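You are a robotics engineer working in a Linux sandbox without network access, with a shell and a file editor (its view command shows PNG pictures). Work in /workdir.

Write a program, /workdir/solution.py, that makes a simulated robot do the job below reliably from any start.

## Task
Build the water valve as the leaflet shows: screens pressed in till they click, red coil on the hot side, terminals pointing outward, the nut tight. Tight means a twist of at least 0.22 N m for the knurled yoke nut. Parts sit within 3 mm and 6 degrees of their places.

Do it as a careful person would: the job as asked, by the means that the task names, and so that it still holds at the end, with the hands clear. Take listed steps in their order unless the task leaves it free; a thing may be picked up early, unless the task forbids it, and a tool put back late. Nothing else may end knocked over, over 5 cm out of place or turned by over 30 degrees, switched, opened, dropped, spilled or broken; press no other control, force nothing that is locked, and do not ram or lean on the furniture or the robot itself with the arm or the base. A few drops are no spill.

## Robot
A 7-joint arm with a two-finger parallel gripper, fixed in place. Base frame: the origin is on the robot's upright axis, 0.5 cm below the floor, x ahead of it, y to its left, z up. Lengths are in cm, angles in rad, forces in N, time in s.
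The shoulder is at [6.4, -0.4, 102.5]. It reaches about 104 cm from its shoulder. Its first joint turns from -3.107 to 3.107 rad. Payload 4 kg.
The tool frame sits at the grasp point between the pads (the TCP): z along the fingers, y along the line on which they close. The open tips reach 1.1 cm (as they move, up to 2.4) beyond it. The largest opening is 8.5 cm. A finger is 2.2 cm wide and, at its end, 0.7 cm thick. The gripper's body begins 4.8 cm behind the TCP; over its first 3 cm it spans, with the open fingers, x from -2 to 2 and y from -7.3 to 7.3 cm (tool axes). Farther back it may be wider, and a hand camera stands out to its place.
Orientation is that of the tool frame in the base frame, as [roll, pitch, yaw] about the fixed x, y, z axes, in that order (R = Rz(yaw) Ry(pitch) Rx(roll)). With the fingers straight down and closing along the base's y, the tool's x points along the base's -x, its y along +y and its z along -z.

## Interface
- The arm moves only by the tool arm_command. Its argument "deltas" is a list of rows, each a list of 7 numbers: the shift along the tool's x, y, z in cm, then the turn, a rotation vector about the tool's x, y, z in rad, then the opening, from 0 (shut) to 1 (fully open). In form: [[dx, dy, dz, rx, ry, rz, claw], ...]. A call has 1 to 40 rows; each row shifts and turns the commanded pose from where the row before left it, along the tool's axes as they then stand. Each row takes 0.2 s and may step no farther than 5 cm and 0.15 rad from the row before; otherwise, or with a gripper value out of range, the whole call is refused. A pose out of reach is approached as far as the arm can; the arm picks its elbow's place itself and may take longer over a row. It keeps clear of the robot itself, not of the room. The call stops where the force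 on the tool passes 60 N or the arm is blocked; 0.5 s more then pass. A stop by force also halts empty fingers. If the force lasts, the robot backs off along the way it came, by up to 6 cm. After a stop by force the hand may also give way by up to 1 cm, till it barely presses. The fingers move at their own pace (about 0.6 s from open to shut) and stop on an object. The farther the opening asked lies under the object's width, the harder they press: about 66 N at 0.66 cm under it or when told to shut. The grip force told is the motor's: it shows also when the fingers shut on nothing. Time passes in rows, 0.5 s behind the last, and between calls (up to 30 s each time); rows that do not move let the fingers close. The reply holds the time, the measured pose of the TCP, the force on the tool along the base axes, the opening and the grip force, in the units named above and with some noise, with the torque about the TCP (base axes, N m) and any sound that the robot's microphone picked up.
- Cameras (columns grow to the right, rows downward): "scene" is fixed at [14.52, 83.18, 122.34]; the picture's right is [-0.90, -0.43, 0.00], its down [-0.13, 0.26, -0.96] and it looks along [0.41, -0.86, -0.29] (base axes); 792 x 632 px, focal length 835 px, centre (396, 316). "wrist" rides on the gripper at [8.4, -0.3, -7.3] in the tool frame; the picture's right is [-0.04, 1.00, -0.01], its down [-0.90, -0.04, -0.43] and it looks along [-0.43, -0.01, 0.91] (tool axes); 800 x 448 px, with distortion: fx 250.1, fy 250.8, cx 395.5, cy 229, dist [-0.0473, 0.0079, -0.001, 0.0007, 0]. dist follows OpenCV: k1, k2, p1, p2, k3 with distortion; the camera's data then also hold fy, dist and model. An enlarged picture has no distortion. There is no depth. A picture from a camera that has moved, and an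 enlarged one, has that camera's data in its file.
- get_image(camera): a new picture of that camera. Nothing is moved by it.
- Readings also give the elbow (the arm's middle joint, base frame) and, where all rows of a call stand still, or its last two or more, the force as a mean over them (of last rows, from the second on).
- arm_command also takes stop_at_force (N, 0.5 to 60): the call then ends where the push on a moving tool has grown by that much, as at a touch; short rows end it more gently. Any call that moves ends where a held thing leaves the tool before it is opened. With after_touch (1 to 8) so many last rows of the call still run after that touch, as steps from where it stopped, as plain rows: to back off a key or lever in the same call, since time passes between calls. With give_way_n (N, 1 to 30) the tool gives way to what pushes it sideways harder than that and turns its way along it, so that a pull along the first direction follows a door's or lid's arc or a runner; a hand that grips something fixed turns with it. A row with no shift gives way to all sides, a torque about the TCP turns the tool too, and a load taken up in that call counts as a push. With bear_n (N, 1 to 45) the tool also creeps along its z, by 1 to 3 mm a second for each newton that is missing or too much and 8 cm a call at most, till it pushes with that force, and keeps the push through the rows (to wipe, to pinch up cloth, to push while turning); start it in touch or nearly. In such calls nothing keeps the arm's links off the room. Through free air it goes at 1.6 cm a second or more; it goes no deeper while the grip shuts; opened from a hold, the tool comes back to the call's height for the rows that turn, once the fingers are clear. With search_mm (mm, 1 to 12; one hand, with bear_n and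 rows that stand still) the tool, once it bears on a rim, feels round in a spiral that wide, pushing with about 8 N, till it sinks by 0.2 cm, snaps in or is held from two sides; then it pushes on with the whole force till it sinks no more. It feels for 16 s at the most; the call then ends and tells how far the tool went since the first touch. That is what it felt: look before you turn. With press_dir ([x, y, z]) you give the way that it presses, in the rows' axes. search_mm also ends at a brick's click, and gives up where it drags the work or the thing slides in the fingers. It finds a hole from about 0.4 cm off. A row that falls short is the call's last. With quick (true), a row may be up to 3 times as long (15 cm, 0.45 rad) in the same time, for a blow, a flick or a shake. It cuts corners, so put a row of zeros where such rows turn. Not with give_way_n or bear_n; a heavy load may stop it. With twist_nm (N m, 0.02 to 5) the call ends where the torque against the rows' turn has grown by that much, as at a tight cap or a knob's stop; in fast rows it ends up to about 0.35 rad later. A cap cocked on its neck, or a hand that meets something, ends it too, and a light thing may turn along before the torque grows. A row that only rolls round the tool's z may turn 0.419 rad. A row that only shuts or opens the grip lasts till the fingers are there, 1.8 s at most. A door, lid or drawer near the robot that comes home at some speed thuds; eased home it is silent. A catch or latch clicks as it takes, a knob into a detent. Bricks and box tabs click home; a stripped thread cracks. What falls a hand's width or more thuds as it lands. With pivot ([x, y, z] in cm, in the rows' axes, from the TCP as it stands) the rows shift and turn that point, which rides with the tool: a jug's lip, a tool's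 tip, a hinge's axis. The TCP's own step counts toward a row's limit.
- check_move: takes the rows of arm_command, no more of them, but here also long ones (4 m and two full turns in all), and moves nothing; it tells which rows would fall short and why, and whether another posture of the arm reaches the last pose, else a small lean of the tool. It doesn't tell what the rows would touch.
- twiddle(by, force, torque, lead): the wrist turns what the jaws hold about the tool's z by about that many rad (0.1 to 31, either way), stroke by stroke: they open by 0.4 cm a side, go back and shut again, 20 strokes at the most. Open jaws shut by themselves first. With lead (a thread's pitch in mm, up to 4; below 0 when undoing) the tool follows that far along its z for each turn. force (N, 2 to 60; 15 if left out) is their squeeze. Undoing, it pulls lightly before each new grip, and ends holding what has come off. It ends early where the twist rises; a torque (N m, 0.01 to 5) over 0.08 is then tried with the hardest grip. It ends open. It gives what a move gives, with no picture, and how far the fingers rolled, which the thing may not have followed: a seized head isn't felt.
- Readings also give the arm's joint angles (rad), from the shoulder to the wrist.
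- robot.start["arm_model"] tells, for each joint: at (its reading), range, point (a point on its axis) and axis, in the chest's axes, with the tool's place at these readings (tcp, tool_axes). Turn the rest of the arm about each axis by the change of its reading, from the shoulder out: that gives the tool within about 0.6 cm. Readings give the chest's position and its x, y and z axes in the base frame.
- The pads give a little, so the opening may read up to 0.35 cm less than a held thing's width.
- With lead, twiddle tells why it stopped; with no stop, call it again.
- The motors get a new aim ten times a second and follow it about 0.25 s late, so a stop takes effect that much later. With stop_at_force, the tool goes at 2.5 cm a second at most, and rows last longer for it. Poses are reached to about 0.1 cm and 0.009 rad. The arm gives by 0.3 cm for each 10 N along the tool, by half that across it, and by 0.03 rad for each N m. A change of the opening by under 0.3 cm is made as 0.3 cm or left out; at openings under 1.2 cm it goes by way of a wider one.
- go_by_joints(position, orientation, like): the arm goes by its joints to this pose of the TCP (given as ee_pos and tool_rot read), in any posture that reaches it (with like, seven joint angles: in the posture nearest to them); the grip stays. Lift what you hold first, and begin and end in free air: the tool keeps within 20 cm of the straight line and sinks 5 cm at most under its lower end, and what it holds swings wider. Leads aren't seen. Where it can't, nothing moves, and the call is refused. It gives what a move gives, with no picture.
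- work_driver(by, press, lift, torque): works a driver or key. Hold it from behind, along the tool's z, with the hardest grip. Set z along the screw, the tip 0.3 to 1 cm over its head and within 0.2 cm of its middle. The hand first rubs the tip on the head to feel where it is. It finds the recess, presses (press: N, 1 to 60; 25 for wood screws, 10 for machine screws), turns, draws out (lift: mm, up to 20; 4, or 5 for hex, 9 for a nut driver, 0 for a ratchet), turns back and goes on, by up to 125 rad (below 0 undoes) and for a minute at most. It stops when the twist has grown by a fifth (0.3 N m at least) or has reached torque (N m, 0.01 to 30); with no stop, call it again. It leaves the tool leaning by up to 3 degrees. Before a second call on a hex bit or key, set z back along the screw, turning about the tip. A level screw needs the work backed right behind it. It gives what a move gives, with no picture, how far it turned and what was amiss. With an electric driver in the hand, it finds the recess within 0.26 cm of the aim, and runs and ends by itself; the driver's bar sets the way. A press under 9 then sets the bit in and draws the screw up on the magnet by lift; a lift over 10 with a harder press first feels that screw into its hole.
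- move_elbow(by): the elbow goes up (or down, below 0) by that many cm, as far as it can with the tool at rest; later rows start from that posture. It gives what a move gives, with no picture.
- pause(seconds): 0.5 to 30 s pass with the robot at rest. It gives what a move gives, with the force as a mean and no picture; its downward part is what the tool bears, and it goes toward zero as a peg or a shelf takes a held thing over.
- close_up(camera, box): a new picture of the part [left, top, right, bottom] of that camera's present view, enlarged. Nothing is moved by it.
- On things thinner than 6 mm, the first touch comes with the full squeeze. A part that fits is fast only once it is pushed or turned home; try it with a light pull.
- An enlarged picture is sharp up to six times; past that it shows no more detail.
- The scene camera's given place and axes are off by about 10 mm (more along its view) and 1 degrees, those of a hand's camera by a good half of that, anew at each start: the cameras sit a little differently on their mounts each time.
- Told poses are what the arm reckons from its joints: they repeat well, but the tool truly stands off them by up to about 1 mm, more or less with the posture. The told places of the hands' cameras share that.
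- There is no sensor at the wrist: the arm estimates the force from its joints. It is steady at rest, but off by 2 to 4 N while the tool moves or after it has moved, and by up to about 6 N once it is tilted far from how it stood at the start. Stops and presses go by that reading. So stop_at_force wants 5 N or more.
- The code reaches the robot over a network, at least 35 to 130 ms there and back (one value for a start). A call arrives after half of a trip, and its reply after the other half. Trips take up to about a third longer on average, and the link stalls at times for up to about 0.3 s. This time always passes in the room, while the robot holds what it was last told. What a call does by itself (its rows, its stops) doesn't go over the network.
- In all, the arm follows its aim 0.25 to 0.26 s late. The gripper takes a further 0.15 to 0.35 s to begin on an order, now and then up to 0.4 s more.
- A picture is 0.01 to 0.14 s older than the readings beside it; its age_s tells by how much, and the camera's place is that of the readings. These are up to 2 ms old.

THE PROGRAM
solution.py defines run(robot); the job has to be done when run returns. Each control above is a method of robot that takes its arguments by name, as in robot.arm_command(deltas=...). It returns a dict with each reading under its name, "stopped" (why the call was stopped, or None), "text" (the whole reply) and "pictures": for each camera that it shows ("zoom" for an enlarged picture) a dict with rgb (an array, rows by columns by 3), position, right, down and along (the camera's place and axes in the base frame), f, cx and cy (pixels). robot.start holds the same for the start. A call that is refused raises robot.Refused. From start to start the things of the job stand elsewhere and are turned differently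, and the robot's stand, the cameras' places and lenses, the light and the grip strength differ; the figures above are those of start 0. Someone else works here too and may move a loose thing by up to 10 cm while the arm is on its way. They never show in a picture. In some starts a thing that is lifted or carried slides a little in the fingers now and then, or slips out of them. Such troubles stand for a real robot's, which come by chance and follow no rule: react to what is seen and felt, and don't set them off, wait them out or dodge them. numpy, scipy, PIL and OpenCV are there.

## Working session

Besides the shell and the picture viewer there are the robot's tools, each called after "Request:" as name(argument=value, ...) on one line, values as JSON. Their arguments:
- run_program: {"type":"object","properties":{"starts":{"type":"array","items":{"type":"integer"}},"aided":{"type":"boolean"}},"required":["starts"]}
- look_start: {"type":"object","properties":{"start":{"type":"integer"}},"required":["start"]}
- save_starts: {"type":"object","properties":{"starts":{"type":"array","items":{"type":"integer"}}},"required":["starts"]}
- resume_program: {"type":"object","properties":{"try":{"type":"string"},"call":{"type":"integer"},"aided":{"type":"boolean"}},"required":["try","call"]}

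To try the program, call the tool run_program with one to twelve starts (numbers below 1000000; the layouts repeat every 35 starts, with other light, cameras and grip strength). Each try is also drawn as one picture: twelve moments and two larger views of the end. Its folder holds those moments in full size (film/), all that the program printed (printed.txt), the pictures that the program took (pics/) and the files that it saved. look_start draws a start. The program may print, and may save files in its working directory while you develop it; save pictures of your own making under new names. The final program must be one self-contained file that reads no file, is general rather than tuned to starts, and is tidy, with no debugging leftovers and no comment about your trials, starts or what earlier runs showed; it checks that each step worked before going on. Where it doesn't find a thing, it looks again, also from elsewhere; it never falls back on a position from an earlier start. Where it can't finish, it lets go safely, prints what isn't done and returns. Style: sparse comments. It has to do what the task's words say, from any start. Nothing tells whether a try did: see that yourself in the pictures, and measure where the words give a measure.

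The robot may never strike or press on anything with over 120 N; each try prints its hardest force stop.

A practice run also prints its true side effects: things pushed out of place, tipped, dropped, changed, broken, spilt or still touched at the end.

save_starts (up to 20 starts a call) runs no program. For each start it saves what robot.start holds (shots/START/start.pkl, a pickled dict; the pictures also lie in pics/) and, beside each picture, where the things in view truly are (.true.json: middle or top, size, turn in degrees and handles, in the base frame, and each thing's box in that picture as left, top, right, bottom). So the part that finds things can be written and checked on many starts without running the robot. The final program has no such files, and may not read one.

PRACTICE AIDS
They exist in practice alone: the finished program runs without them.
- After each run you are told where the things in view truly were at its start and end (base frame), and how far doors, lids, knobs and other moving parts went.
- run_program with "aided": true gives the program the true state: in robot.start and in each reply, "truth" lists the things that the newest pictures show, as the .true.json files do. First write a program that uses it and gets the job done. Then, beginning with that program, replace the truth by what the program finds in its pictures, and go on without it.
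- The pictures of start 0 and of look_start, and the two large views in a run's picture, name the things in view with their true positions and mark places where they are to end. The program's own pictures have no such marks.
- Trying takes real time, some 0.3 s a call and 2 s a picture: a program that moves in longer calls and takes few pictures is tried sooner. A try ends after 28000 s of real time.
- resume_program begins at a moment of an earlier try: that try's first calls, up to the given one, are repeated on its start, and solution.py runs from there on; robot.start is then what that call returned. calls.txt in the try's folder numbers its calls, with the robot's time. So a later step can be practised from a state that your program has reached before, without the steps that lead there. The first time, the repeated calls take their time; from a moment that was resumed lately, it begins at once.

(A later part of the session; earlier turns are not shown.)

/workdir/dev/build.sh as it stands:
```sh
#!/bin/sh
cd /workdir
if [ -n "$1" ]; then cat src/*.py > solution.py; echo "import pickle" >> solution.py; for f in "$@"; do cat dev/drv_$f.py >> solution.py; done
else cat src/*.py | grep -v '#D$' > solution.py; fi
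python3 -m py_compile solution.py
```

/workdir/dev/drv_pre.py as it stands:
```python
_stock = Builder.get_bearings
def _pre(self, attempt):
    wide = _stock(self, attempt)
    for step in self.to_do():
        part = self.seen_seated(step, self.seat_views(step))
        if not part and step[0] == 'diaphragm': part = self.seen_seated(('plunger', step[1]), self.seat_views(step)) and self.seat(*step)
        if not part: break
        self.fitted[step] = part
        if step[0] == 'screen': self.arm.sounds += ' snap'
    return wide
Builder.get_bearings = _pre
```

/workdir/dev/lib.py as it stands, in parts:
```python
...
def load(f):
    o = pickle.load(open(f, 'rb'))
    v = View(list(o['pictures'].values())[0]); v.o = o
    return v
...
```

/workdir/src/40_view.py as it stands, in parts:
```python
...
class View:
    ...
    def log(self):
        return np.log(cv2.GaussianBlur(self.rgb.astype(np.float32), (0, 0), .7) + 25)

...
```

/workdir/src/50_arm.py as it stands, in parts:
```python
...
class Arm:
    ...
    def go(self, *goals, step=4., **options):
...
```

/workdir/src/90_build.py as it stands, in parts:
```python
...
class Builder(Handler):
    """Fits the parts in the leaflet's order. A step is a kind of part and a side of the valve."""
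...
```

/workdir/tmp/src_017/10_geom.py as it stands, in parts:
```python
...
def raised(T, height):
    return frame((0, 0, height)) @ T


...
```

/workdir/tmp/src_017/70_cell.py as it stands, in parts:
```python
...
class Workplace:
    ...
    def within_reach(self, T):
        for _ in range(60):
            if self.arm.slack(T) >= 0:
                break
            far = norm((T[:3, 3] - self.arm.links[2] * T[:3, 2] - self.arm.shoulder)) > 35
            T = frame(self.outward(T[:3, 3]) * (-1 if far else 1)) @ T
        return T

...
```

```bash
cd /workdir && cat src/50_arm.py src/70_cell.py
```

```text
# ---------------------------------------------------------------- arm

DOWN = np.diag([-1., 1., -1., 1.])
WIDEST = 8.5
LEANS = (0, .1, -.1, .2, -.2, .3, -.3, .45, -.45, .6, -.6, .75, .9, 1.05)


def tool_pose(place, yaw, lean=0.):
    """Fingers down; at yaw 0 the camera is on the -x side, and a positive lean lifts the camera."""
    return frame(place) @ spin(yaw) @ pitch(lean) @ DOWN


def yaw_and_swing(T):
    _, _, z, w = Rotation.from_matrix((T @ DOWN)[:3, :3]).as_quat()
    yaw = 2 * np.arctan2(z, w)
    return yaw, rotvec(spin(-yaw) @ T @ DOWN)


def tip_reach(width):
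    """How far the fingertips stand beyond the TCP at this opening."""
    return np.sqrt(5.72 ** 2 - (width / 2 - .55) ** 2) - 3.29


def hand_balls(width):
    """Balls (x, y, z, radius) in the tool's frame that enclose fingers, camera and wrist."""
    half, tip = width / 2, tip_reach(width)
    side = [(x, half + .33, tip - z, .4) for x in (-.7, 0, .7) for z in (.4, 1.2)]
    side += [(0, half + .7, tip - 2.5, .95), (0, half + .8, tip - 3.7, 1.05), (0, half + 1.5, tip - 5.3, 1.6),
             (0, 3.5 + .4 * half, -5.4, 2.), (0, 4.3 + .24 * half, -7.8, 2.), (5.5, 2.5, -17, 2.8)]
    middle = [(0, 0, -6.8, 2.), (0, 0, -11, 4.2), (0, 0, -15, 4.6), (0, 0, -20, 4.7), (0, 0, -25, 4.7),
              (0, 0, -31, 5.5), (9, 0, -8.8, 3.2), (6, 0, -12, 2.5)]
    return np.r_[side, np.multiply(side, (1, -1, 1, 1)), middle]


class Arm:
    """Moves the tool through absolute poses and keeps the latest readings."""

    def __init__(self, robot):
        self.robot, self.sounds = robot, ''
        self.note(robot.start)
        self.aim = self.pose.copy()
        self.opening = min(self.width, WIDEST)
        model = robot.start['arm_model']
        joints = np.array(model['point'], float)
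        self.shoulder = np.array(robot.start['chest position']) + (*joints[0, :2], joints[1, 2])
        self.links = norm(np.diff([joints[1], joints[3], joints[5], model['tcp']], axis=0), axis=1)

    def note(self, reply):
        self.reply = reply
        self.pose = frame(reply['ee_pos'], Rotation.from_euler('xyz', reply['tool_rot']).as_rotvec())
        self.force = np.array(reply['force'], float)
        self.width = reply['grip_width']
        self.sounds += ' '.join(line for line in reply.get('text', '').splitlines() if line.startswith('heard'))
        return reply

    def azimuth(self, place):
        return bearing(place[:2] - self.shoulder[:2])

    def limbs(self, poses):
        """Wrist and elbow, from the shoulder, when the tool is in these poses and the elbow is up."""
        upper, fore, hand = self.links
        wrist = poses[..., :3, 3] - hand * poses[..., :3, 2] - self.shoulder
        far = norm(wrist, axis=-1, keepdims=True)
        along = np.clip((upper ** 2 - fore ** 2 + far ** 2) / (2 * far), -upper, upper)
        above = unit(UP - wrist * wrist[..., 2:] / far ** 2)
        return wrist, along * wrist / far + np.sqrt(upper ** 2 - along ** 2) * above

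    def wind(self, poses):
        """About where the last joint stands."""
        wrist, elbow = self.limbs(poses)
        hinge, level = np.cross(unit(wrist - elbow), poses[..., :3, 2]), unit(np.cross(UP, wrist))
        hinge += np.maximum(.2 - dot(hinge, level), 0)[..., None] * level
        return np.arctan2(dot(hinge, poses[..., :3, 0]), -dot(hinge, poses[..., :3, 1]))

    def slack(self, poses):
        """How far poses lie inside what the arm reaches with its wrist bent down; below zero they are outside."""
        wrist, elbow = self.limbs(poses)
        far, forearm = norm(wrist, axis=-1), unit(wrist - elbow)
        bend = np.arccos(np.clip(dot(forearm, poses[..., :3, 2]), -1, 1))
        down = dot(np.cross(forearm, poses[..., :3, 2]), unit(np.cross(UP, wrist)))
        return np.min([sum(self.links[:2]) - 1.2 - far, far - 25.5, 20 * (2. - bend), 20 * (down - .2)], 0)

    def strain(self, poses):
        return 5 * np.maximum(-self.slack(poses), 0) + 40 * np.maximum(np.abs(self.wind(poses)) - 2.65, 0)

    def between(self, A, B, step=4., turn=.14):
        """Poses from A to B with the wrist on a straight line, turning the way that the last joint allows."""
        (yaw, swing), (yaw_b, swing_b) = yaw_and_swing(A), yaw_and_swing(B)
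        wind = self.wind(A)
        if A is self.aim:
            joint = self.reply['joint angles'][6]
            wind = joint + wrap(wind - joint)
        roll = self.wind(B) - wind + wrap(self.azimuth(B[:3, 3]) - self.azimuth(A[:3, 3]))
        roll += wrap(yaw_b - yaw - roll)
        hand = frame((0, 0, self.links[2]))
        a, b = (A @ inv(hand))[:3, 3], (B @ inv(hand))[:3, 3]

        def at(t):
            return frame(a + t * (b - a)) @ spin(yaw + t * roll) @ frame(turn=swing + t * (swing_b - swing)) @ DOWN @ hand

        length = 8 * norm(np.diff([at(t)[:3, 3] for t in np.linspace(0, 1, 9)], axis=0), axis=1).max()
        n = int(max(length / step, (abs(roll) + norm(swing_b - swing)) / turn)) + 1
        return [at(t) for t in np.arange(1, n + 1) / n]

    def send(self, poses, **options):
        """Runs through the poses; gives the reason if the arm stopped short."""
        for first in range(0, len(poses), 40):
            way = [self.aim] + poses[first:first + 40]
            steps = [inv(A) @ B for A, B in zip(way, way[1:])]
            rows = [[round(float(v), 6) for v in (*step[:3, 3], *rotvec(step), self.opening / WIDEST)] for step in steps]
            try:
                stopped = self.note(self.robot.arm_command(deltas=rows, **options))['stopped']
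            except self.robot.Refused as refusal:
                raise Failed(f'a move was refused ({refusal})') from refusal
            self.aim = self.pose.copy() if stopped else way[-1]
            if stopped:
                return stopped
        return None

    def go(self, *goals, step=4., **options):
        poses = [self.aim]
        for goal in goals:
            poses += self.between(poses[-1], goal, step)
        stopped = self.send(poses[1:] + [goals[-1]], **options)
        off = inv(self.aim) @ self.pose
        if norm(off[:3, 3]) > .2 or norm(rotvec(off)) > .012:
            self.aim = self.pose.copy()
        return stopped

    def tangled(self):
        first, _, third, _, fifth, sixth, _ = self.reply['joint angles']
        return max(abs(first - self.azimuth(self.pose[:3, 3])), abs(third), abs(fifth)) > 1.55 or sixth < 0

    def go_by_joints(self, T):
        usual = [float(self.azimuth(T[:3, 3])), .3, 0., 1., 0., 1.4, float(self.wind(T))]
        turn = Rotation.from_matrix(T[:3, :3]).as_euler('xyz')
        self.note(self.robot.go_by_joints(position=T[:3, 3].tolist(), orientation=turn.tolist(), like=usual))
        self.aim = self.pose.copy()

    def grip(self, opening):
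        self.opening = float(np.clip(opening, 0, WIDEST))
        self.send([self.aim] * 2)

    def twiddle(self, **options):
        stopped = self.note(self.robot.twiddle(**options))['stopped']
        self.aim, self.opening = self.pose.copy(), self.width
        return stopped


def open_sight(view, mount, width):
    """Mask of the pixels that the hand does not cover; mount is the camera's pose in the tool's frame."""
    mask = np.ones(view.rgb.shape[:2], np.uint8)
    ball = np.concatenate([circle(np.cos(a), np.sin(a), n=12) for a in np.linspace(-1.2, 1.2, 5)])
    for *centre, radius in hand_balls(width):
        if centre[0] < 4 and centre[2] > -12:
            points = apply(inv(mount), centre + (radius + 1.) * ball)
            uv = view.pixels(points[points[:, 2] > .5])
            if len(uv) > 2:
                cv2.fillConvexPoly(mask, cv2.convexHull(uv.astype(np.int32)), 0)
    return mask


# ---------------------------------------------------------------- getting about and looking

class Workplace:
    """Knows where things are, and takes the hand among them."""

    def __init__(self, robot):
        self.robot, self.arm = robot, Arm(robot)
        self.lens = View(robot.start['pictures']['wrist'])
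        self.told_mount = inv(self.arm.pose) @ self.lens.told
        self.fix = np.eye(4)
        self.table = Table(self.arm.shoulder, self.arm.pose[2, 3] - 32)
        self.valve = self.hot = None
        self.loose, self.fitted = [], {}
        self.held = None

    @property
    def mount(self):
        return self.told_mount @ self.fix

    def outward(self, place):
        return unit((place - self.arm.shoulder) * (1, 1, 0))

    def radius(self, places):
        return norm((places - self.arm.shoulder)[..., :2], axis=-1)

    def things(self, but=()):
        return [thing for thing in [self.valve] + self.loose + list(self.fitted.values()) if thing and thing not in but]

    def risk(self, poses, width, margin, skip=(), held=None):
        """For each pose of the tool, how much too near the arm (and what it holds) comes to anything."""
        poses, balls = np.asarray(poses), hand_balls(width)
        if held:
            balls = np.r_[balls, np.pad(held.corners[::1 + len(held.corners) // 40], ((0, 0), (0, 1)))]
        wrist, elbow = self.arm.limbs(poses)
        forearm = self.arm.shoulder + np.stack([wrist + t * (elbow - wrist) for t in (.2, .4, .6)], 1)
        points = np.concatenate([balls[:, :3] @ poses[:, :3, :3].transpose(0, 2, 1) + poses[:, None, :3, 3], forearm], 1)
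        points, radii = points.reshape(-1, 3), np.tile(np.r_[balls[:, 3], 5, 5, 5], len(poses))
        lack = self.table.z + .08 + .3 * (radii > 1.2) - points[:, 2]
        for thing in self.things(skip):
            near = norm(points - thing.middle, axis=1) < thing.radius + radii + margin
            if near.any():
                lack[near] = np.maximum(lack[near], margin - thing.distance(points[near]))
        rough = margin + (.5 + radii - self.table.distance(points)) / 2
        return np.maximum([lack + radii, rough], 0).reshape(2, len(poses), -1).max(2).sum(0)

    def within_reach(self, T):
        for _ in range(60):
            if self.arm.slack(T) >= 0:
                break
            far = norm((T[:3, 3] - self.arm.links[2] * T[:3, 2] - self.arm.shoulder)) > 35
            T = frame(self.outward(T[:3, 3]) * (-1 if far else 1)) @ T
        return T

    def safest_way(self, goal):
        arm, best = self.arm, (np.inf, None)
        lowest = 13 * (norm((goal - arm.aim)[:2, 3]) > 5)
        for height, radius in itertools.product((lowest, 15, 18, 22, 28, 35, 41), (None, 48, 36)):
            way = [self.within_reach(raised(T, max(self.table.z + height - T[2, 3], 0))) for T in (arm.aim, goal)]
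            if radius:
                inner = [frame(self.outward(T[:3, 3]) * min(radius - norm((T[:3, 3] - arm.shoulder)[:2]), 0)) @ T for T in way]
                way[1:1] = [self.within_reach(T) for T in inner]
            way = [T for T, later in zip(way, way[1:] + [goal]) if norm(T - later) > .5 and norm(T - arm.aim) > .5] + [goal]
            poses = [arm.aim]
            for T in way:
                poses += arm.between(poses[-1], T, step=2.)
            if len(poses) < best[0]:
                risk = self.risk(poses, max(arm.width, arm.opening), 2., held=self.held)
                cost = len(poses) + 25 * (risk ** 2 + risk ** 4).sum() + 2 * arm.strain(np.array(poses)).sum()
                best = min(best, (cost, way), key=lambda choice: choice[0])
        return best[1]

    def untangle(self):
        """If the arm has left its usual posture, gets it back high over the table."""
        arm = self.arm
        if arm.tangled():
            high = self.overhead(54, arm.azimuth(arm.pose[:3, 3]))
            arm.go(*self.safest_way(high))
            with suppress(self.robot.Refused):
                arm.go_by_joints(high)

    def travel(self, goal):
        """Takes the hand from free air to a pose in free air."""
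        arm = self.arm
        self.untangle()
        stopped = arm.go(*self.safest_way(goal), step=2.5 if self.held else 4.)
        if stopped or norm(arm.pose[:3, 3] - goal[:3, 3]) > 1.5:
            raise Failed(stopped or 'the arm did not get there')
        sag = arm.shoulder[2] + arm.limbs(goal)[1][2] - arm.reply['elbow'][2]
        if sag > 8 or abs(arm.wind(goal) - arm.reply['joint angles'][6]) > .9: log('POSTURE', sag, arm.wind(goal), arm.reply['joint angles'])  #D
        if sag > 10:
            arm.note(self.robot.move_elbow(by=float(sag)))

    def viewpoint(self, target, yaw, height):
        """A free pose that points the fingers at the target from about this height and yaw."""
        options = list(itertools.product((0, .3, -.3, .6, -.6, 1., -1., 1.5, -1.5, 2.2, -2.2),
                                         (0, .15, .3, .45, .6, .75, .9, -.2, -.4), (0, .25, -.25), (0, 5)))
        out = self.outward(target)
        poses = np.array([frame(target, lean * np.cross(out, UP) + aside * out) @ tool_pose((0, 0, height + more), yaw + turn)
                          for turn, lean, aside, more in options])
        costs = np.abs(options) @ (1, 2, 2.5, .15) + 4 * self.risk(poses, self.arm.opening, 1.5) + self.arm.strain(poses)
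        return self.within_reach(poses[costs.argmin()])

    def overhead(self, radius, azimuth, height=49.):
        """The pose in which the camera looks straight down from there."""
        T = tool_pose((0, 0, 0), azimuth - PI, .45)
        eye = (*(self.arm.shoulder[:2] + radius * np.array([np.cos(azimuth), np.sin(azimuth)])), self.table.z + height)
        return self.within_reach(frame(eye - (T @ self.mount)[:3, 3]) @ T)

    def wide_view(self):
        view = View(self.robot.get_image(camera='wrist')['pictures']['wrist'])
        view.pose = view.told @ self.fix
        view.open = open_sight(view, self.mount, self.arm.width)
        return view

    def close_view(self, target, radius):
        """An enlarged picture of the ball of this radius round the target."""
        lens = self.lens
        middle = apply(inv(self.arm.pose @ self.mount), target)
        rim = lens.pixels(middle + radius * unit(np.cross(middle, circle(1, 0, n=12))))
        half = np.minimum(max((np.ptp(rim, axis=0) / lens.size).max(), 1 / 6), .8) * lens.size / 2
        centre = np.clip((rim.min(0) + rim.max(0)) / 2, half, lens.size - half)
        box = [int(round(v)) for v in (*(centre - half), *(centre + half))]
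        view = View(self.robot.close_up(camera='wrist', box=box)['pictures']['zoom'])
        view.pose = view.told @ self.fix
        view.width = self.arm.width
        view.covers = [(finger_cover(view.width), inv(self.mount))]
        return view

    def views_around(self, target, radius, height, yaws):
        views = []
        for yaw in yaws:
            self.travel(self.viewpoint(target, yaw, height))
            views.append(self.close_view(target, radius))
        return views

    def finger_view(self):
        return self.close_view(apply(self.arm.pose, (0, 0, 1.5)), 2)

    def find_valve(self, attempt):
        arm, table = self.arm, self.table
        points = table.level(table.z, 4).reshape(-1, 3)
        points = points[norm((points - arm.shoulder)[:, :2], axis=1) < 80]
        ahead = arm.azimuth(np.average(points, 0, self.lens.sample(self.lens.colours['table'], points) + 1e-9))
        arm.opening = WIDEST
        arm.go(self.within_reach(raised(arm.aim, max(table.z + 36.5 - arm.aim[2, 3], 0))))
        self.untangle()
        views = []
        for radius, turn in ((56, -.3), (60, 0), (56, .3), (62, .7), (45, .2), (62, -.7)):
            arm.go(self.overhead(radius - 3 * attempt, ahead + turn * (-1) ** attempt))
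            views.append(self.wide_view())
            if len(views) >= 3 + attempt:
                table.find_height(views)
                self.valve = table.find_valve(views)
                if self.valve:
                    return
        raise Failed('the valve body was not found')

    def sweep(self, outer, inner):
        """So many wide views from two arcs over the table."""
        ahead, views = self.arm.azimuth(self.valve.middle), []
        farthest = norm(((self.overhead(70, ahead) @ self.mount)[:3, 3] - self.arm.shoulder)[:2])
        self.arm.opening = WIDEST
        for radius, turns in ((farthest, np.linspace(.8, -.8, outer)), (47, np.linspace(-.85, .85, inner))):
            for i, turn in enumerate(turns):
                (self.arm.go if views else self.travel)(self.overhead(radius - 5 * (i % 2), ahead + turn))
                views.append(self.wide_view())
        return views

    def calibrate(self, views, finger_views, reaches):
        """Fits the valve's pose and size together with the true place of the camera on the hand."""
        valve = self.valve

        def valve_at(x):
            return Thing('valve', frame(x[6:9]) @ valve.pose @ spin(x[9]), np.add(valve.scale, x[10:12]))

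        def scene(x):
            fix, body = frame(x[:3], x[3:6]), valve_at(x).frame
            items = [(view, valve.shape, inv(view.told @ fix @ frame((*x[12 + 2 * i:14 + 2 * i], 0))) @ body, ())
                     for i, view in enumerate(views)]
            return items + [(view, shape, inv(self.told_mount @ fix), ()) for view, shape in fingers]

        fingers = [(view, finger_shape(view.width)) for view in finger_views]
        spread = [.5, .5, 1.] + [.012] * 3 + [1, 1, 1, .1, .1, .06] + [.015] * (2 * len(views))
        start = np.r_[self.fix[:3, 3], rotvec(self.fix), np.zeros(len(spread) - 6)]
        x, shares = fit(scene, spread, reaches, start)
        self.fix, self.valve = frame(x[:3], x[3:6]), valve_at(x)
        self.table.z = self.valve.pose[2, 3]
        for view in views:
            view.pose = view.told @ self.fix
        log('calibrate', x[:6], self.valve.scale, self.table.z, shares)  #D
        return shares[:len(views)].min() > .62

    def measure_valve(self, height, yaws, views, finger_views, reaches):
        """Adds views of the valve and of the fingers from these sides, and calibrates on all."""
        self.arm.opening = 4.5
        middle = apply(self.valve.frame, (-2.2, 0, 2))
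        for yaw in yaws:
            views += self.views_around(middle, 8.5 * self.valve.scale[0], height, [self.arm.azimuth(middle) + yaw])
            finger_views.append(self.finger_view())
        for _ in range(3):
            if self.calibrate(views, [], reaches + (.2, .15, .1, .07, .05, .04, .03)):
                return self.calibrate(views, finger_views, (.3, .12, .1, .07, .05, .04, .03, .02, .02))
        return False

    def get_bearings(self, attempt):
        """Finds the valve, its hot side and the obstacles; gives wide views of the whole table."""
        self.fix, self.valve = np.eye(4), None
        self.find_valve(attempt)
        views, finger_views = [self.close_view(apply(self.valve.frame, (-2.2, 0, 2)), 11)], []
        if not self.measure_valve(35, (-1.3, 1.3), views, finger_views, (3, 3, 1.5, .6)):
            raise Failed('the valve body was not recognised')
        wide = self.sweep(19, 13)
        self.table.map_obstacles(wide)
        self.table.leave_out([self.valve], 2.2)
        if not any(self.measure_valve(14, yaws, views[:], finger_views[:], (1., .5)) for yaws in ((1.6, -1.6), (-.9, .9))):
            raise Failed('the valve body could not be measured')
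        for view in wide:
            view.pose = view.told @ self.fix
        band = circle(1.5, 3.27, INLET_X, SIDE)
        self.hot = max((1, -1), key=lambda side: sum(
            view.sample(view.colours['red'] - view.colours['blue'], apply(self.valve.frame, band * (1, side, 1))).sum()
            for view in views))
        pickle.dump((self.fix, self.valve.pose, self.valve.scale), open('cal.pkl', 'wb')); np.save('H.npy', self.table.relief); log('hot', self.hot)  #D
        return wide
```

```bash
cd /workdir && cat src/80_find.py src/45_thing.py; cat dev/sum.sh
```

```text
# ---------------------------------------------------------------- finding the parts

class Finder(Workplace):
    """Keeps the list of the loose parts up to date."""
    SURE, FAIR, LIKELY = .73, .62, .5

    def __init__(self, robot):
        super().__init__(robot)
        self.mistaken = []
        self.last_seen = None

    def neighbours(self, place):
        return [thing for thing in self.things() if norm(thing.middle - place) < thing.radius + 5]

    def has_room(self, thing):
        core = thing.middle + .7 * (thing.corners - thing.middle)
        return core[:, 2].min() > self.table.z - .2 and all(
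            (other.distance(core) < -.1).mean() < .15 and norm(other.middle - thing.middle) > .9
            for other in self.neighbours(thing.middle))

    def best_guess(self, views, place, kinds, reach):
        """The likeliest thing near a place, in a list. A plunger is so small and plain that much looks like one."""
        others = self.neighbours(place)
        found = recognise(views, place, kinds, self.valve.scale, reach, others)
        for thing in found:
            if thing.kind == 'plunger':
                thing.score -= .4 * min(Patch(view, thing).borrowed(thing, others) for view in views)
                thing.score -= .22 / len(views) ** 2 * (thing.tilt < .1)
            thing.score -= .1 * sum(old.kind == thing.kind and norm(old.middle - thing.middle) < 1.5 for old in self.mistaken)
        log('guess', place, found[:3])  #D
        return sorted(filter(self.has_room, found), key=lambda thing: -thing.score)[:1]

    def look_down_on(self, place):
        eye = (self.arm.pose @ self.mount)[:3, 3]
        goal = self.overhead(max(norm((place - self.arm.shoulder)[:2]) - 4, 40), self.arm.azimuth(place), 45)
        if norm(eye - (goal @ self.mount)[:3, 3]) > 7:
            self.arm.opening = WIDEST
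            self.travel(goal)
        return self.close_view(place + UP, 8.5)

    def survey(self, needed, wide=None):
        """Looks on the table, then on the valve's plate, for those of the needed parts that are not known."""
        def missing():
            known = [thing.kind for thing in self.loose]
            kinds = [kind for kind in RESTS if known.count(kind) < needed.count(kind)]
            return kinds + ['rack'] * ('plunger' in kinds and 'rack' not in known)

        def accept(least):
            for thing in sorted(guesses, key=lambda thing: -thing.score):
                if thing.score > least and thing.kind in missing() and self.has_room(thing):
                    guesses.remove(thing)
                    self.loose.append(thing)
                    if thing.kind == 'rack':
                        guesses.extend(self.look_in_rack(thing))

        def promise(spot):
            strength, place, _ = spot
            away = 0 if self.last_seen is None else min(norm((place - self.last_seen)[:2]), 30)
            return min(strength, .5) + .1 * strength - .015 * away - .02 * max(self.radius(place) - 80, 0)

        def examine(place, kinds, reach):
            kinds = [kind for kind in kinds if all(norm(place - other) > 1.2 for other in examined[kind])]
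            if kinds and self.radius(place) < 95:
                covering = [view for view in views[-6:] if view.inside(view.project(place + circle(6.5, 0, n=8))).all()]
                views.extend([] if covering else [self.look_down_on(place)])
                guesses.extend(self.best_guess((covering or views)[-1:], place, kinds, reach))
                for kind in kinds:
                    examined[kind].append(place)
                accept(self.SURE)

        if not missing():
            return
        guesses, views, examined = [], [], defaultdict(list)
        spots = sorted(self.table.spots(wide or self.sweep(7, 5), self.valve), key=promise, reverse=True)
        for _, place, colours in spots:
            if all(thing.distance(place + np.outer((.3, 1.3, 2.5), UP)).min() > .8 for thing in self.loose):
                examine(place, [kind for kind in missing() if SHAPES[kind].colour in colours], 2)
        accept(self.FAIR)
        if missing():
            guesses += self.search_plate(missing())
            accept(self.FAIR)
        for strength, place, _ in spots:
            if strength > .25:
                examine(place, missing(), 4)
        accept(self.LIKELY)
        self.table.leave_out(self.loose, 1.3)
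        log('SURVEY', self.loose)  #D

    def search_plate(self, kinds):
        middle = apply(self.valve.frame, (-2.2, 0, 2))
        self.arm.opening = WIDEST
        views = self.views_around(middle, 11 * self.valve.scale[0], 20, self.arm.azimuth(middle) + np.array([-1., PI, 1.]))
        places = [(x, y, PLATE_TOP) for x in (-7.5, -2.5, 3) for y in (-6, 0, 6)]
        places += [(-2.6, y, z) for y in (-SIDE, SIDE) for z in (2.4, 4.5, 7.5)]
        return [thing for place in apply(self.valve.frame, places) for kind in kinds
                for thing in self.best_guess(views, place, [kind], 3.5)]

    def look_closely(self, thing, yaw):
        """Measures a loose thing from two sides, ending at this yaw; gives it, if it is there, and the views."""
        self.arm.opening = 5.5
        first = yaw - np.copysign(1.9, self.arm.wind(tool_pose(thing.middle, yaw)))
        views = self.views_around(thing.middle, thing.radius + 1.2, 9, (first, yaw))
        self.loose.remove(thing)
        self.last_seen = thing.middle
        others = self.neighbours(thing.middle)
        turn = .1 * (thing.kind not in ROUND or thing.tilt > .1)
        found = [with_colour(refine(thing, views, (.3, .3, .2, 0, 0, turn), (.5,) + FINE, others), views)]
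        if found[0].score < .8 or thing.tilt > .01:
            place = np.r_[thing.middle[:2], thing.bottom]
            found += filter(self.has_room, recognise(views, place, [thing.kind], thing.scale, 2, others))
        best = max(found, key=lambda one: one.score + .03 * (one is found[0]))
        leaning = with_colour(refine(best, views, (.3,) * 6, (.25, .2) + FINE, others), views)
        log('close', thing, '->', found[:3], leaning)  #D
        if leaning.score > best.score + .06:
            best = leaning
        if best.score < self.LIKELY + .03:
            self.mistaken.append(thing)
            return None, views
        self.loose.append(best)
        return best, views

    def look_in_rack(self, rack):
        """Notes the plungers in the rack's holes, and gives guesses for any on its top."""
        rack, views = self.look_closely(rack, self.arm.azimuth(rack.middle) + 2.2)
        if not rack:
            return []
        for x in (-RACK_HOLE, RACK_HOLE):
            plunger = Thing('plunger', frame(apply(rack.frame, (x, 0, .4))), rack.scale)
            plunger = refine(plunger, views, (.05, .05, .05, 0, 0, 0), others=[rack])
            log('in rack', plunger)  #D
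            if plunger.score > .5:
                self.loose = [thing for thing in self.loose if thing is rack or norm(thing.middle - plunger.middle) > 2]
                self.loose.append(plunger)
        return [thing for x in (-2.7, 0, 2.7) for thing in self.best_guess(views, apply(rack.frame, (x, 0, 1.4)), ['plunger'], 1.7)]

    def seat(self, kind, side):
        x, foot, _ = SEATS[kind]
        place = apply(self.valve.stretch, (x, side * SIDE, foot))
        return Thing(kind, self.valve.pose @ frame(place) @ spin(PI / 2 * (side or 1)), self.valve.scale)

    def seen_seated(self, step, views, lift=0.):
        """The part in its seat, if these views show it there."""
        seat = self.seat(*step)
        seat.pose = raised(seat.pose, lift)
        spread = (.04, .04, .1, 0, 0, 0) if step[0] == 'nut' else (.06, .06, .03, .01, .01, .02)
        part = refine(seat, views, spread, FINE[1:], self.things([self.fitted.get(step)] + self.loose))
        log('seated?', step, round(part.score, 2), part.middle - self.seat(*step).middle)  #D
        return part if part.score > .58 and norm(part.middle - seat.middle) < .25 else None

    def seen_askew(self, step, views):
        """The part, if these views show it caught on the way into its seat."""
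        seat, others = self.seat(*step), self.things(self.loose)
        _, foot, mouth = SEATS[step[0]]
        turns = np.r_[np.zeros((1, 3)), circle(.2, 0, n=6), circle(.45, 0, n=8)]
        found = [refine(seat.moved(lift * UP, turn, seat.pose[:3, 3]), views, (.3, .3, .3, .15, .15, .1), (.4,) + FINE, others)
                 for lift in np.arange(.1, mouth - foot + .5, .6) for turn in turns]
        part = max(found, key=lambda one: one.score)
        log('askew?', part, part.middle - seat.middle)  #D
        return part if part.score > .62 else None

    def seat_views(self, step):
        seat = self.seat(*step)
        self.arm.opening = 5.5
        yaws = bearing(self.valve.pose[:, 0]) + np.array([-1.9, -.6]) * (step[1] or 1)
        return self.views_around(seat.middle, seat.radius + 1, 11, yaws)


# ---------------------------------------------------------------- recognising things

FINE = (.2, .12, .08, .05, .03, .02)


class Thing:
    """A part, the rack or the valve's body at a pose; scale holds the kit's factors across and upright."""

    def __init__(self, kind, pose, scale, score=0.):
        self.kind, self.pose, self.scale, self.score = kind, pose, scale, score
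        self.shape = SHAPES[kind]
        self.stretch = np.diag([scale[0], scale[0], scale[1], 1])
        self.radius = self.shape.radius * max(scale)

    @property
    def frame(self):
        return self.pose @ self.stretch

    @property
    def middle(self):
        return apply(self.frame, self.shape.centre)

    @property
    def corners(self):
        return apply(self.frame, self.shape.corners)

    @property
    def bottom(self):
        return self.corners[:, 2].min()

    @property
    def tilt(self):
        return np.arccos(np.clip(self.pose[2, 2], -1, 1))

    @property
    def grips(self):
        return [(axis, width * self.scale[int(axis == 2)], apply(self.stretch, point), bite * self.scale[1])
                for axis, width, point, bite in GRIPS[self.kind]]

    def __repr__(self): return f'{self.kind}{round(np.degrees(self.tilt))}:{self.score:.2f}@{np.round(self.middle, 1)}'  #D
    def at(self, pose, score=0.):
        return Thing(self.kind, pose, self.scale, score)

    def moved(self, shift, turn, about):
        return self.at(frame(about + shift, turn) @ frame(-about) @ self.pose)

    def distance(self, points):
        return self.shape.distance(apply(inv(self.frame), points)) * self.scale[0]

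    def seen_in(self, view, others=()):
        camera = inv(view.pose)
        return view, self.shape, camera @ self.frame, view.covers + [(other.shape, camera @ other.frame) for other in others]


def refine(thing, views, spread, reaches=FINE, others=()):
    """The thing fitted to the edges; spread limits its shift and its turn. Its score tells the match."""
    x = fit(lambda x: [thing.moved(x[:3], x[3:], thing.middle).seen_in(view, others) for view in views], spread, reaches)[0]
    found = thing.moved(x[:3], x[3:], thing.middle)
    matches = np.concatenate([edge_match(*found.seen_in(view, others)) for view in views])
    found.score = matches.sum() / max(len(matches), 25 * len(views))
    return found


def with_colour(thing, views):
    """Lets the colour count in a thing's score, and gives the benefit of a doubt to standing upright."""
    contrast = np.mean([Patch(view, thing).contrast(thing) for view in views])
    score = max(.7 * thing.score + .3 * contrast, thing.score - .12 if len(views) > 1 else 0)
    return thing.at(thing.pose, score + .08 / len(views) * (thing.tilt < .1))


def rough_poses(thing, views, count, reach, others):
    """Where one of so many turns of a thing matches best: in any one view, and in all with the others wiped out."""
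    turned = [thing.moved(0, (0, 0, 2 * PI * i / count), thing.middle) for i in range(count)]
    line = np.arange(-reach, reach, thing.radius / 22)
    shifts = np.concatenate(np.meshgrid(line, line, 0), -1)
    patches = [Patch(view, thing, reach) for view in views]
    alone = np.max([patch.matches(turned, shifts) for patch in patches], 0)
    together = sum(patch.wipe_out(others, thing.bottom).matches(turned, shifts) for patch in patches)
    return [thing.at(frame(shifts[i, j]) @ turned[k].pose)
            for k, i, j in {np.unravel_index(scores.argmax(), scores.shape) for scores in (alone, together)}]


def recognise(views, place, kinds, scale, reach, others=()):
    """Ways in which things of these kinds may lie near a place, the likeliest first."""
    found, several = [], len(views) > 1
    for kind, (tilt, roll) in [(kind, rest) for kind in kinds for rest in RESTS[kind]]:
        thing = Thing(kind, pitch(np.radians(tilt)) @ spin(np.radians(roll)), scale)
        thing.pose = frame(place - (*thing.middle[:2], thing.bottom * (tilt != 0))) @ thing.pose
        count = 1 if kind in ROUND and tilt % 180 == 0 else 36
        spread = (.3, .3, .4 * several, *[.05 * several * (tilt != 0)] * 2, .1 * (count > 1))
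        found += [with_colour(refine(rough, views, spread, (.6,) * several + (.2,) + FINE, others), views)
                  for rough in rough_poses(thing, views, count, max(reach, .9 * thing.radius), others)]
    return sorted(found, key=lambda thing: -thing.score)
#!/bin/bash
# usage: dev/sum.sh RUN
for d in $(ls -d /workdir/runs/$1_start* | sort -V); do
echo "== $(basename $d) $(tail -1 $d/log.txt | cut -c1-60) | $(tail -1 $d/printed.txt 2>/dev/null| cut -c1-90) | guesses $(grep -c ^guess $d/log.txt) | $(grep ^TWIST $d/log.txt | tail -1 | cut -d] -f1)"
awk '/^=====/{st=$2 $3 $4} /^MISHAP|^SET DOWN|^askew|^lowered 3|REFUSED|heard: (pop|crack)/{print "   " NR, st, substr($0,1,75)}' $d/log.txt | head -${2:-14}
done
```

```bash
cd /workdir && python3 - <<'E'
import pickle
s=pickle.load(open('runs/019_start1058/start.pkl','rb'))
m=s['arm_model']
src=open('dev/drv_pre.py').read()
if '_init' not in src:
    src+='''
_init = Builder.__init__
def _init2(self, robot):
    st = dict(robot.start)
    if 'wrist' not in (st.get('pictures') or {}):
        st['pictures'] = robot.get_image(camera='wrist')['pictures']
    st.setdefault('arm_model', %r)
    robot.start = st
    _init(self, robot)
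    low = min(t['middle'][2] for t in robot.truth if 'middle' in t) if robot.truth else self.arm.pose[2, 3] - 10
    log('LOW', low, robot.truth)
    self.table.z = _TZ.get(round(st['chest position'][0], 2), low - 1)
    self.arm.go(self.within_reach(raised(self.arm.aim, 10)))
_TZ = {}
Builder.__init__ = _init2
''' % {k:m[k] for k in ('point','tcp')}
open('dev/drv_pre.py','w').write(src)
print(s['truth'][:2])
E
tail -18 dev/drv_pre.py; grep -n "^# 17[0-4] " runs/019_start1058/log.txt | cut -c1-200;  grep -n "^# 22[6-9] " runs/019_start1062/log.txt | cut -c1-200; sed -n 1,30p src/60_room.py
```

```text
[{'name': 'diaphragm', 'centre': [46.2, 39.1, 74.6], 'size': [2.3, 2.3, 1.7], 'yaw': 97.0, 'tilt': 0, 'foot_top_z': [73.8, 75.5]}, {'name': 'plunger', 'centre': [64.5, 21.6, 75.6], 'size': [0.7, 0.7, 2.8], 'yaw': 108.0, 'tilt': 0, 'foot_top_z': [74.2, 77.0]}]
        if step[0] == 'screen': self.arm.sounds += ' snap'
    return wide
Builder.get_bearings = _pre

_init = Builder.__init__
def _init2(self, robot):
    st = dict(robot.start)
    if 'wrist' not in (st.get('pictures') or {}):
        st['pictures'] = robot.get_image(camera='wrist')['pictures']
    st.setdefault('arm_model', {'point': [[6.0, 0.0, -12.84], [6.18, -0.51, 0.0], [14.59, 1.82, 19.15], [22.41, 5.25, 38.39], [37.74, 18.58, 33.7], [45.72, 25.12, 31.27], [45.71, 25.14, 14.52]], 'tcp': [45.72, 25.15, 0.32]})
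    robot.start = st
    _init(self, robot)
    low = min(t['middle'][2] for t in robot.truth if 'middle' in t) if robot.truth else self.arm.pose[2, 3] - 10
    log('LOW', low, robot.truth)
    self.table.z = _TZ.get(round(st['chest position'][0], 2), low - 1)
    self.arm.go(self.within_reach(raised(self.arm.aim, 10)))
_TZ = {}
Builder.__init__ = _init2
218:# 170 arm_com 4  281.8 [90.74, 18.97, 82.41] F [0.1, -1.5, 1.4] Tz 0.17 w 0.64 1.6 q7 -1.173 el 114
221:# 171 arm_com 3  282.4 [90.72, 18.99, 82.36] F [0.1, -1.5, 0.8] Tz 0.16 w 0.6 0.0 q7 -1.173 el 114 stopped in row 1: the held thing left the tool; the commanded pose is now the measured one
222:# 172 arm_com 2  283.8 [90.75, 18.99, 82.35] F [0.0, -1.6, 0.8] Tz 0.17 w 1.6 0.1 q7 -1.173 el 114
223:# 173 arm_com 6  285.6 [87.85, 20.19, 85.68] F [1.1, -0.6, -1.0] Tz -0.07 w 1.6 0.1 q7 -1.211 el 118
225:# 174 arm_com 15  289.5 [53.68, 45.31, 111.99] F [1.6, -1.0, -1.3] Tz 0.04 w 8.52 0.1 q7 -0.127 el 139
312:# 226 arm_com 3  372.0 [68.04, 24.0, 82.4] F [-0.1, 0.6, 0.9] Tz -0.08 w 0.0 44.2 q7 -1.025 el 121
313:# 227 arm_com 2  373.4 [68.04, 23.99, 82.41] F [-0.1, 0.5, 1.0] Tz -0.08 w 1.0 0.1 q7 -1.025 el 121
314:# 228 arm_com 6  375.1 [68.0, 24.05, 86.86] F [-0.3, 0.3, 0.3] Tz -0.05 w 1.0 0.1 q7 -1.004 el 123
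316:# 229 arm_com 18  379.4 [39.44, 56.64, 107.05] F [-0.7, -0.2, 1.6] Tz -0.08 w 8.53 0.0 q7 -0.428 el 135

# ---------------------------------------------------------------- the table and what stands on it

def disc(diameter):
    return cv2.getStructuringElement(cv2.MORPH_ELLIPSE, (int(diameter) | 1,) * 2)


class Table:
    """The table's top as wide views from above show it."""
    CELL = .4

    def __init__(self, shoulder, z):
        self.shoulder, self.z = shoulder, z
        self.corner = shoulder[:2] + (-30, -104)
        self.cells = self.corner + self.CELL * np.stack(np.mgrid[:340, :520], -1)
        self.bare = self.relief = self.gap = None

    def level(self, z, every=1):
        cells = self.cells[::every, ::every]
        return np.dstack([cells, np.full(cells.shape[:2], z)])

    def flatten(self, views, z, colours):
        """Maps of colours on the level z, taken mostly from the views that are straight above."""
        points, sums, total = self.level(z), 0, 1e-4
        for view in views:
            layers = view.sample(np.dstack([view.open] + [view.colours[colour] for colour in colours]), points)
            weight = layers[..., :1] * unit(view.pose[:3, 3] - points)[..., 2:] ** 10
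            sums, total = sums + weight * layers[..., 1:], total + weight
        return np.moveaxis(sums / total, -1, 0).astype(np.float32)
```

```bash
cd /workdir && python3 - <<'E'
s=open('dev/drv_pre.py').read()
s=s.replace("low = min(t['middle'][2] for t in robot.truth if 'middle' in t) if robot.truth else self.arm.pose[2, 3] - 10","low = min(t['centre'][2] for t in robot.truth if 'centre' in t) if robot.truth else self.arm.pose[2, 3] - 38")
s=s.replace("    self.arm.go(self.within_reach(raised(self.arm.aim, 10)))\n","").replace("log('LOW', low, robot.truth)","log('LOW', low)")
open('dev/drv_pre.py','w').write(s)
E
dev/build.sh log pre main; sed -n 170,177p runs/019_start1058/calls.txt | cut -c1-150;  sed -n 226,232p runs/019_start1062/calls.txt | cut -c1-150
```

```text
170 281.8 s arm_command
171 282.4 s arm_command
172 283.8 s arm_command
173 285.6 s arm_command
174 289.5 s arm_command
175 289.6 s get_image
176 291.6 s arm_command
177 291.7 s get_image
226 372.0 s arm_command
227 373.4 s arm_command
228 375.1 s arm_command
229 379.4 s arm_command
230 379.4 s get_image
231 381.4 s arm_command
232 381.4 s get_image
```

Request:
resume_program(try="runs/019_start1058", call=174, aided=true)

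```text
start 1058: the program ran to its end; ended at 858 s after 261 calls; force stops 8, the hardest at 81 N; side effects: none; picture: runs/022_start1058/film.png
truly, at the start (base frame, cm): diaphragm middle [46.2, 39.1, 74.6], turned 97.0 degrees; plunger middle [64.5, 21.6, 75.6], turned 108.0 degrees; plunger guide middle [43.1, 10.1, 76.5], turned -167.0 degrees; red coil middle [54.3, -4.6, 75.5], turned -178.0 degrees; diaphragm middle [92.1, 18.3, 74.6], turned -91.0 degrees; plunger middle [68.0, 18.5, 75.6], turned -65.0 degrees; plunger guide middle [52.3, 25.3, 76.5], turned 10.0 degrees; blue coil middle [56.9, 22.7, 75.1], turned 149.0 degrees; coil yoke middle [58.9, -29.7, 74.4], turned -75.0 degrees; inlet screen middle [46.7, -0.5, 74.8], turned 56.0 degrees; inlet screen middle [57.1, 16.5, 74.8], turned 57.0 degrees; knurled yoke nut middle [51.8, -13.7, 75.0], turned 179.0 degrees; plunger rack middle [66.3, 20.0, 74.5], turned -41.0 degrees
truly, at the end (base frame, cm): diaphragm middle [46.2, 39.1, 74.6], turned 97.0 degrees; plunger middle [64.5, 21.6, 75.6], turned 108.0 degrees; plunger guide middle [43.1, 10.1, 76.5], turned -167.0 degrees; red coil middle [54.3, -4.6, 75.5], turned -178.0 degrees; diaphragm middle [99.2, 12.2, 74.9], turned 135.0 degrees; plunger middle [68.0, 18.5, 75.6], turned -65.0 degrees; plunger guide middle [52.3, 25.3, 76.5], turned 10.0 degrees; blue coil middle [56.9, 22.7, 75.1], turned 149.0 degrees; coil yoke middle [58.9, -29.7, 74.4], turned -75.0 degrees; inlet screen middle [59.3, 1.0, 79.1], turned 85.0 degrees; inlet screen middle [58.8, -5.3, 79.1], turned -94.0 degrees; knurled yoke nut middle [51.8, -13.7, 75.0], turned 179.0 degrees; plunger rack middle [66.3, 20.0, 74.5], turned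 -41.0 degrees; valve leaflet middle [81.5, -9.9, 88.0], turned -95.0 degrees
Stopped: stopped in row 33: the force on the tool passed its limit at 81 N (the readings are from after the stop); the commanded pose is now the measured one. Not done: diaphragm, diaphragm, plunger, plunger, guide, guide, red coil, blue coil, yoke, nut
```

Request:
resume_program(try="runs/019_start1062", call=229, aided=true)

```text
start 1062: the program ran to its end; ended at 1327 s after 475 calls; force stops 0; side effects: none; picture: runs/023_start1062/film.png
truly, at the start (base frame, cm): diaphragm middle [55.1, 34.9, 68.2], turned 37.0 degrees; plunger middle [68.6, 34.2, 69.1], turned 138.0 degrees; plunger guide middle [72.9, 1.8, 69.9], turned 30.0 degrees; red coil middle [60.1, 0.5, 68.6], turned 71.0 degrees; diaphragm middle [51.3, 17.1, 68.2], turned 159.0 degrees; plunger middle [69.6, 30.0, 69.1], turned -176.0 degrees; plunger guide middle [51.9, 12.3, 69.9], turned 34.0 degrees; blue coil middle [54.2, 25.1, 68.6], turned -43.0 degrees; coil yoke middle [48.0, 8.0, 68.0], turned 4.0 degrees; inlet screen middle [46.4, 16.5, 68.4], turned 17.0 degrees; inlet screen middle [52.9, 1.4, 68.4], turned 171.0 degrees; knurled yoke nut middle [49.3, 28.1, 68.6], turned 127.0 degrees
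truly, at the end (base frame, cm): plunger guide middle [67.1, 11.6, 72.8], turned -41.0 degrees; red coil middle [66.7, 18.2, 73.2], turned 93.0 degrees; plunger guide middle [66.8, 17.4, 72.8], turned 113.0 degrees; blue coil middle [67.1, 10.9, 73.2], turned -86.0 degrees; coil yoke middle [66.9, 14.6, 74.8], turned 94.0 degrees; inlet screen middle [61.7, 17.2, 72.3], turned 93.0 degrees; inlet screen middle [62.0, 11.3, 72.3], turned 93.0 degrees; knurled yoke nut middle [66.9, 14.5, 75.7], turned 50.0 degrees
```

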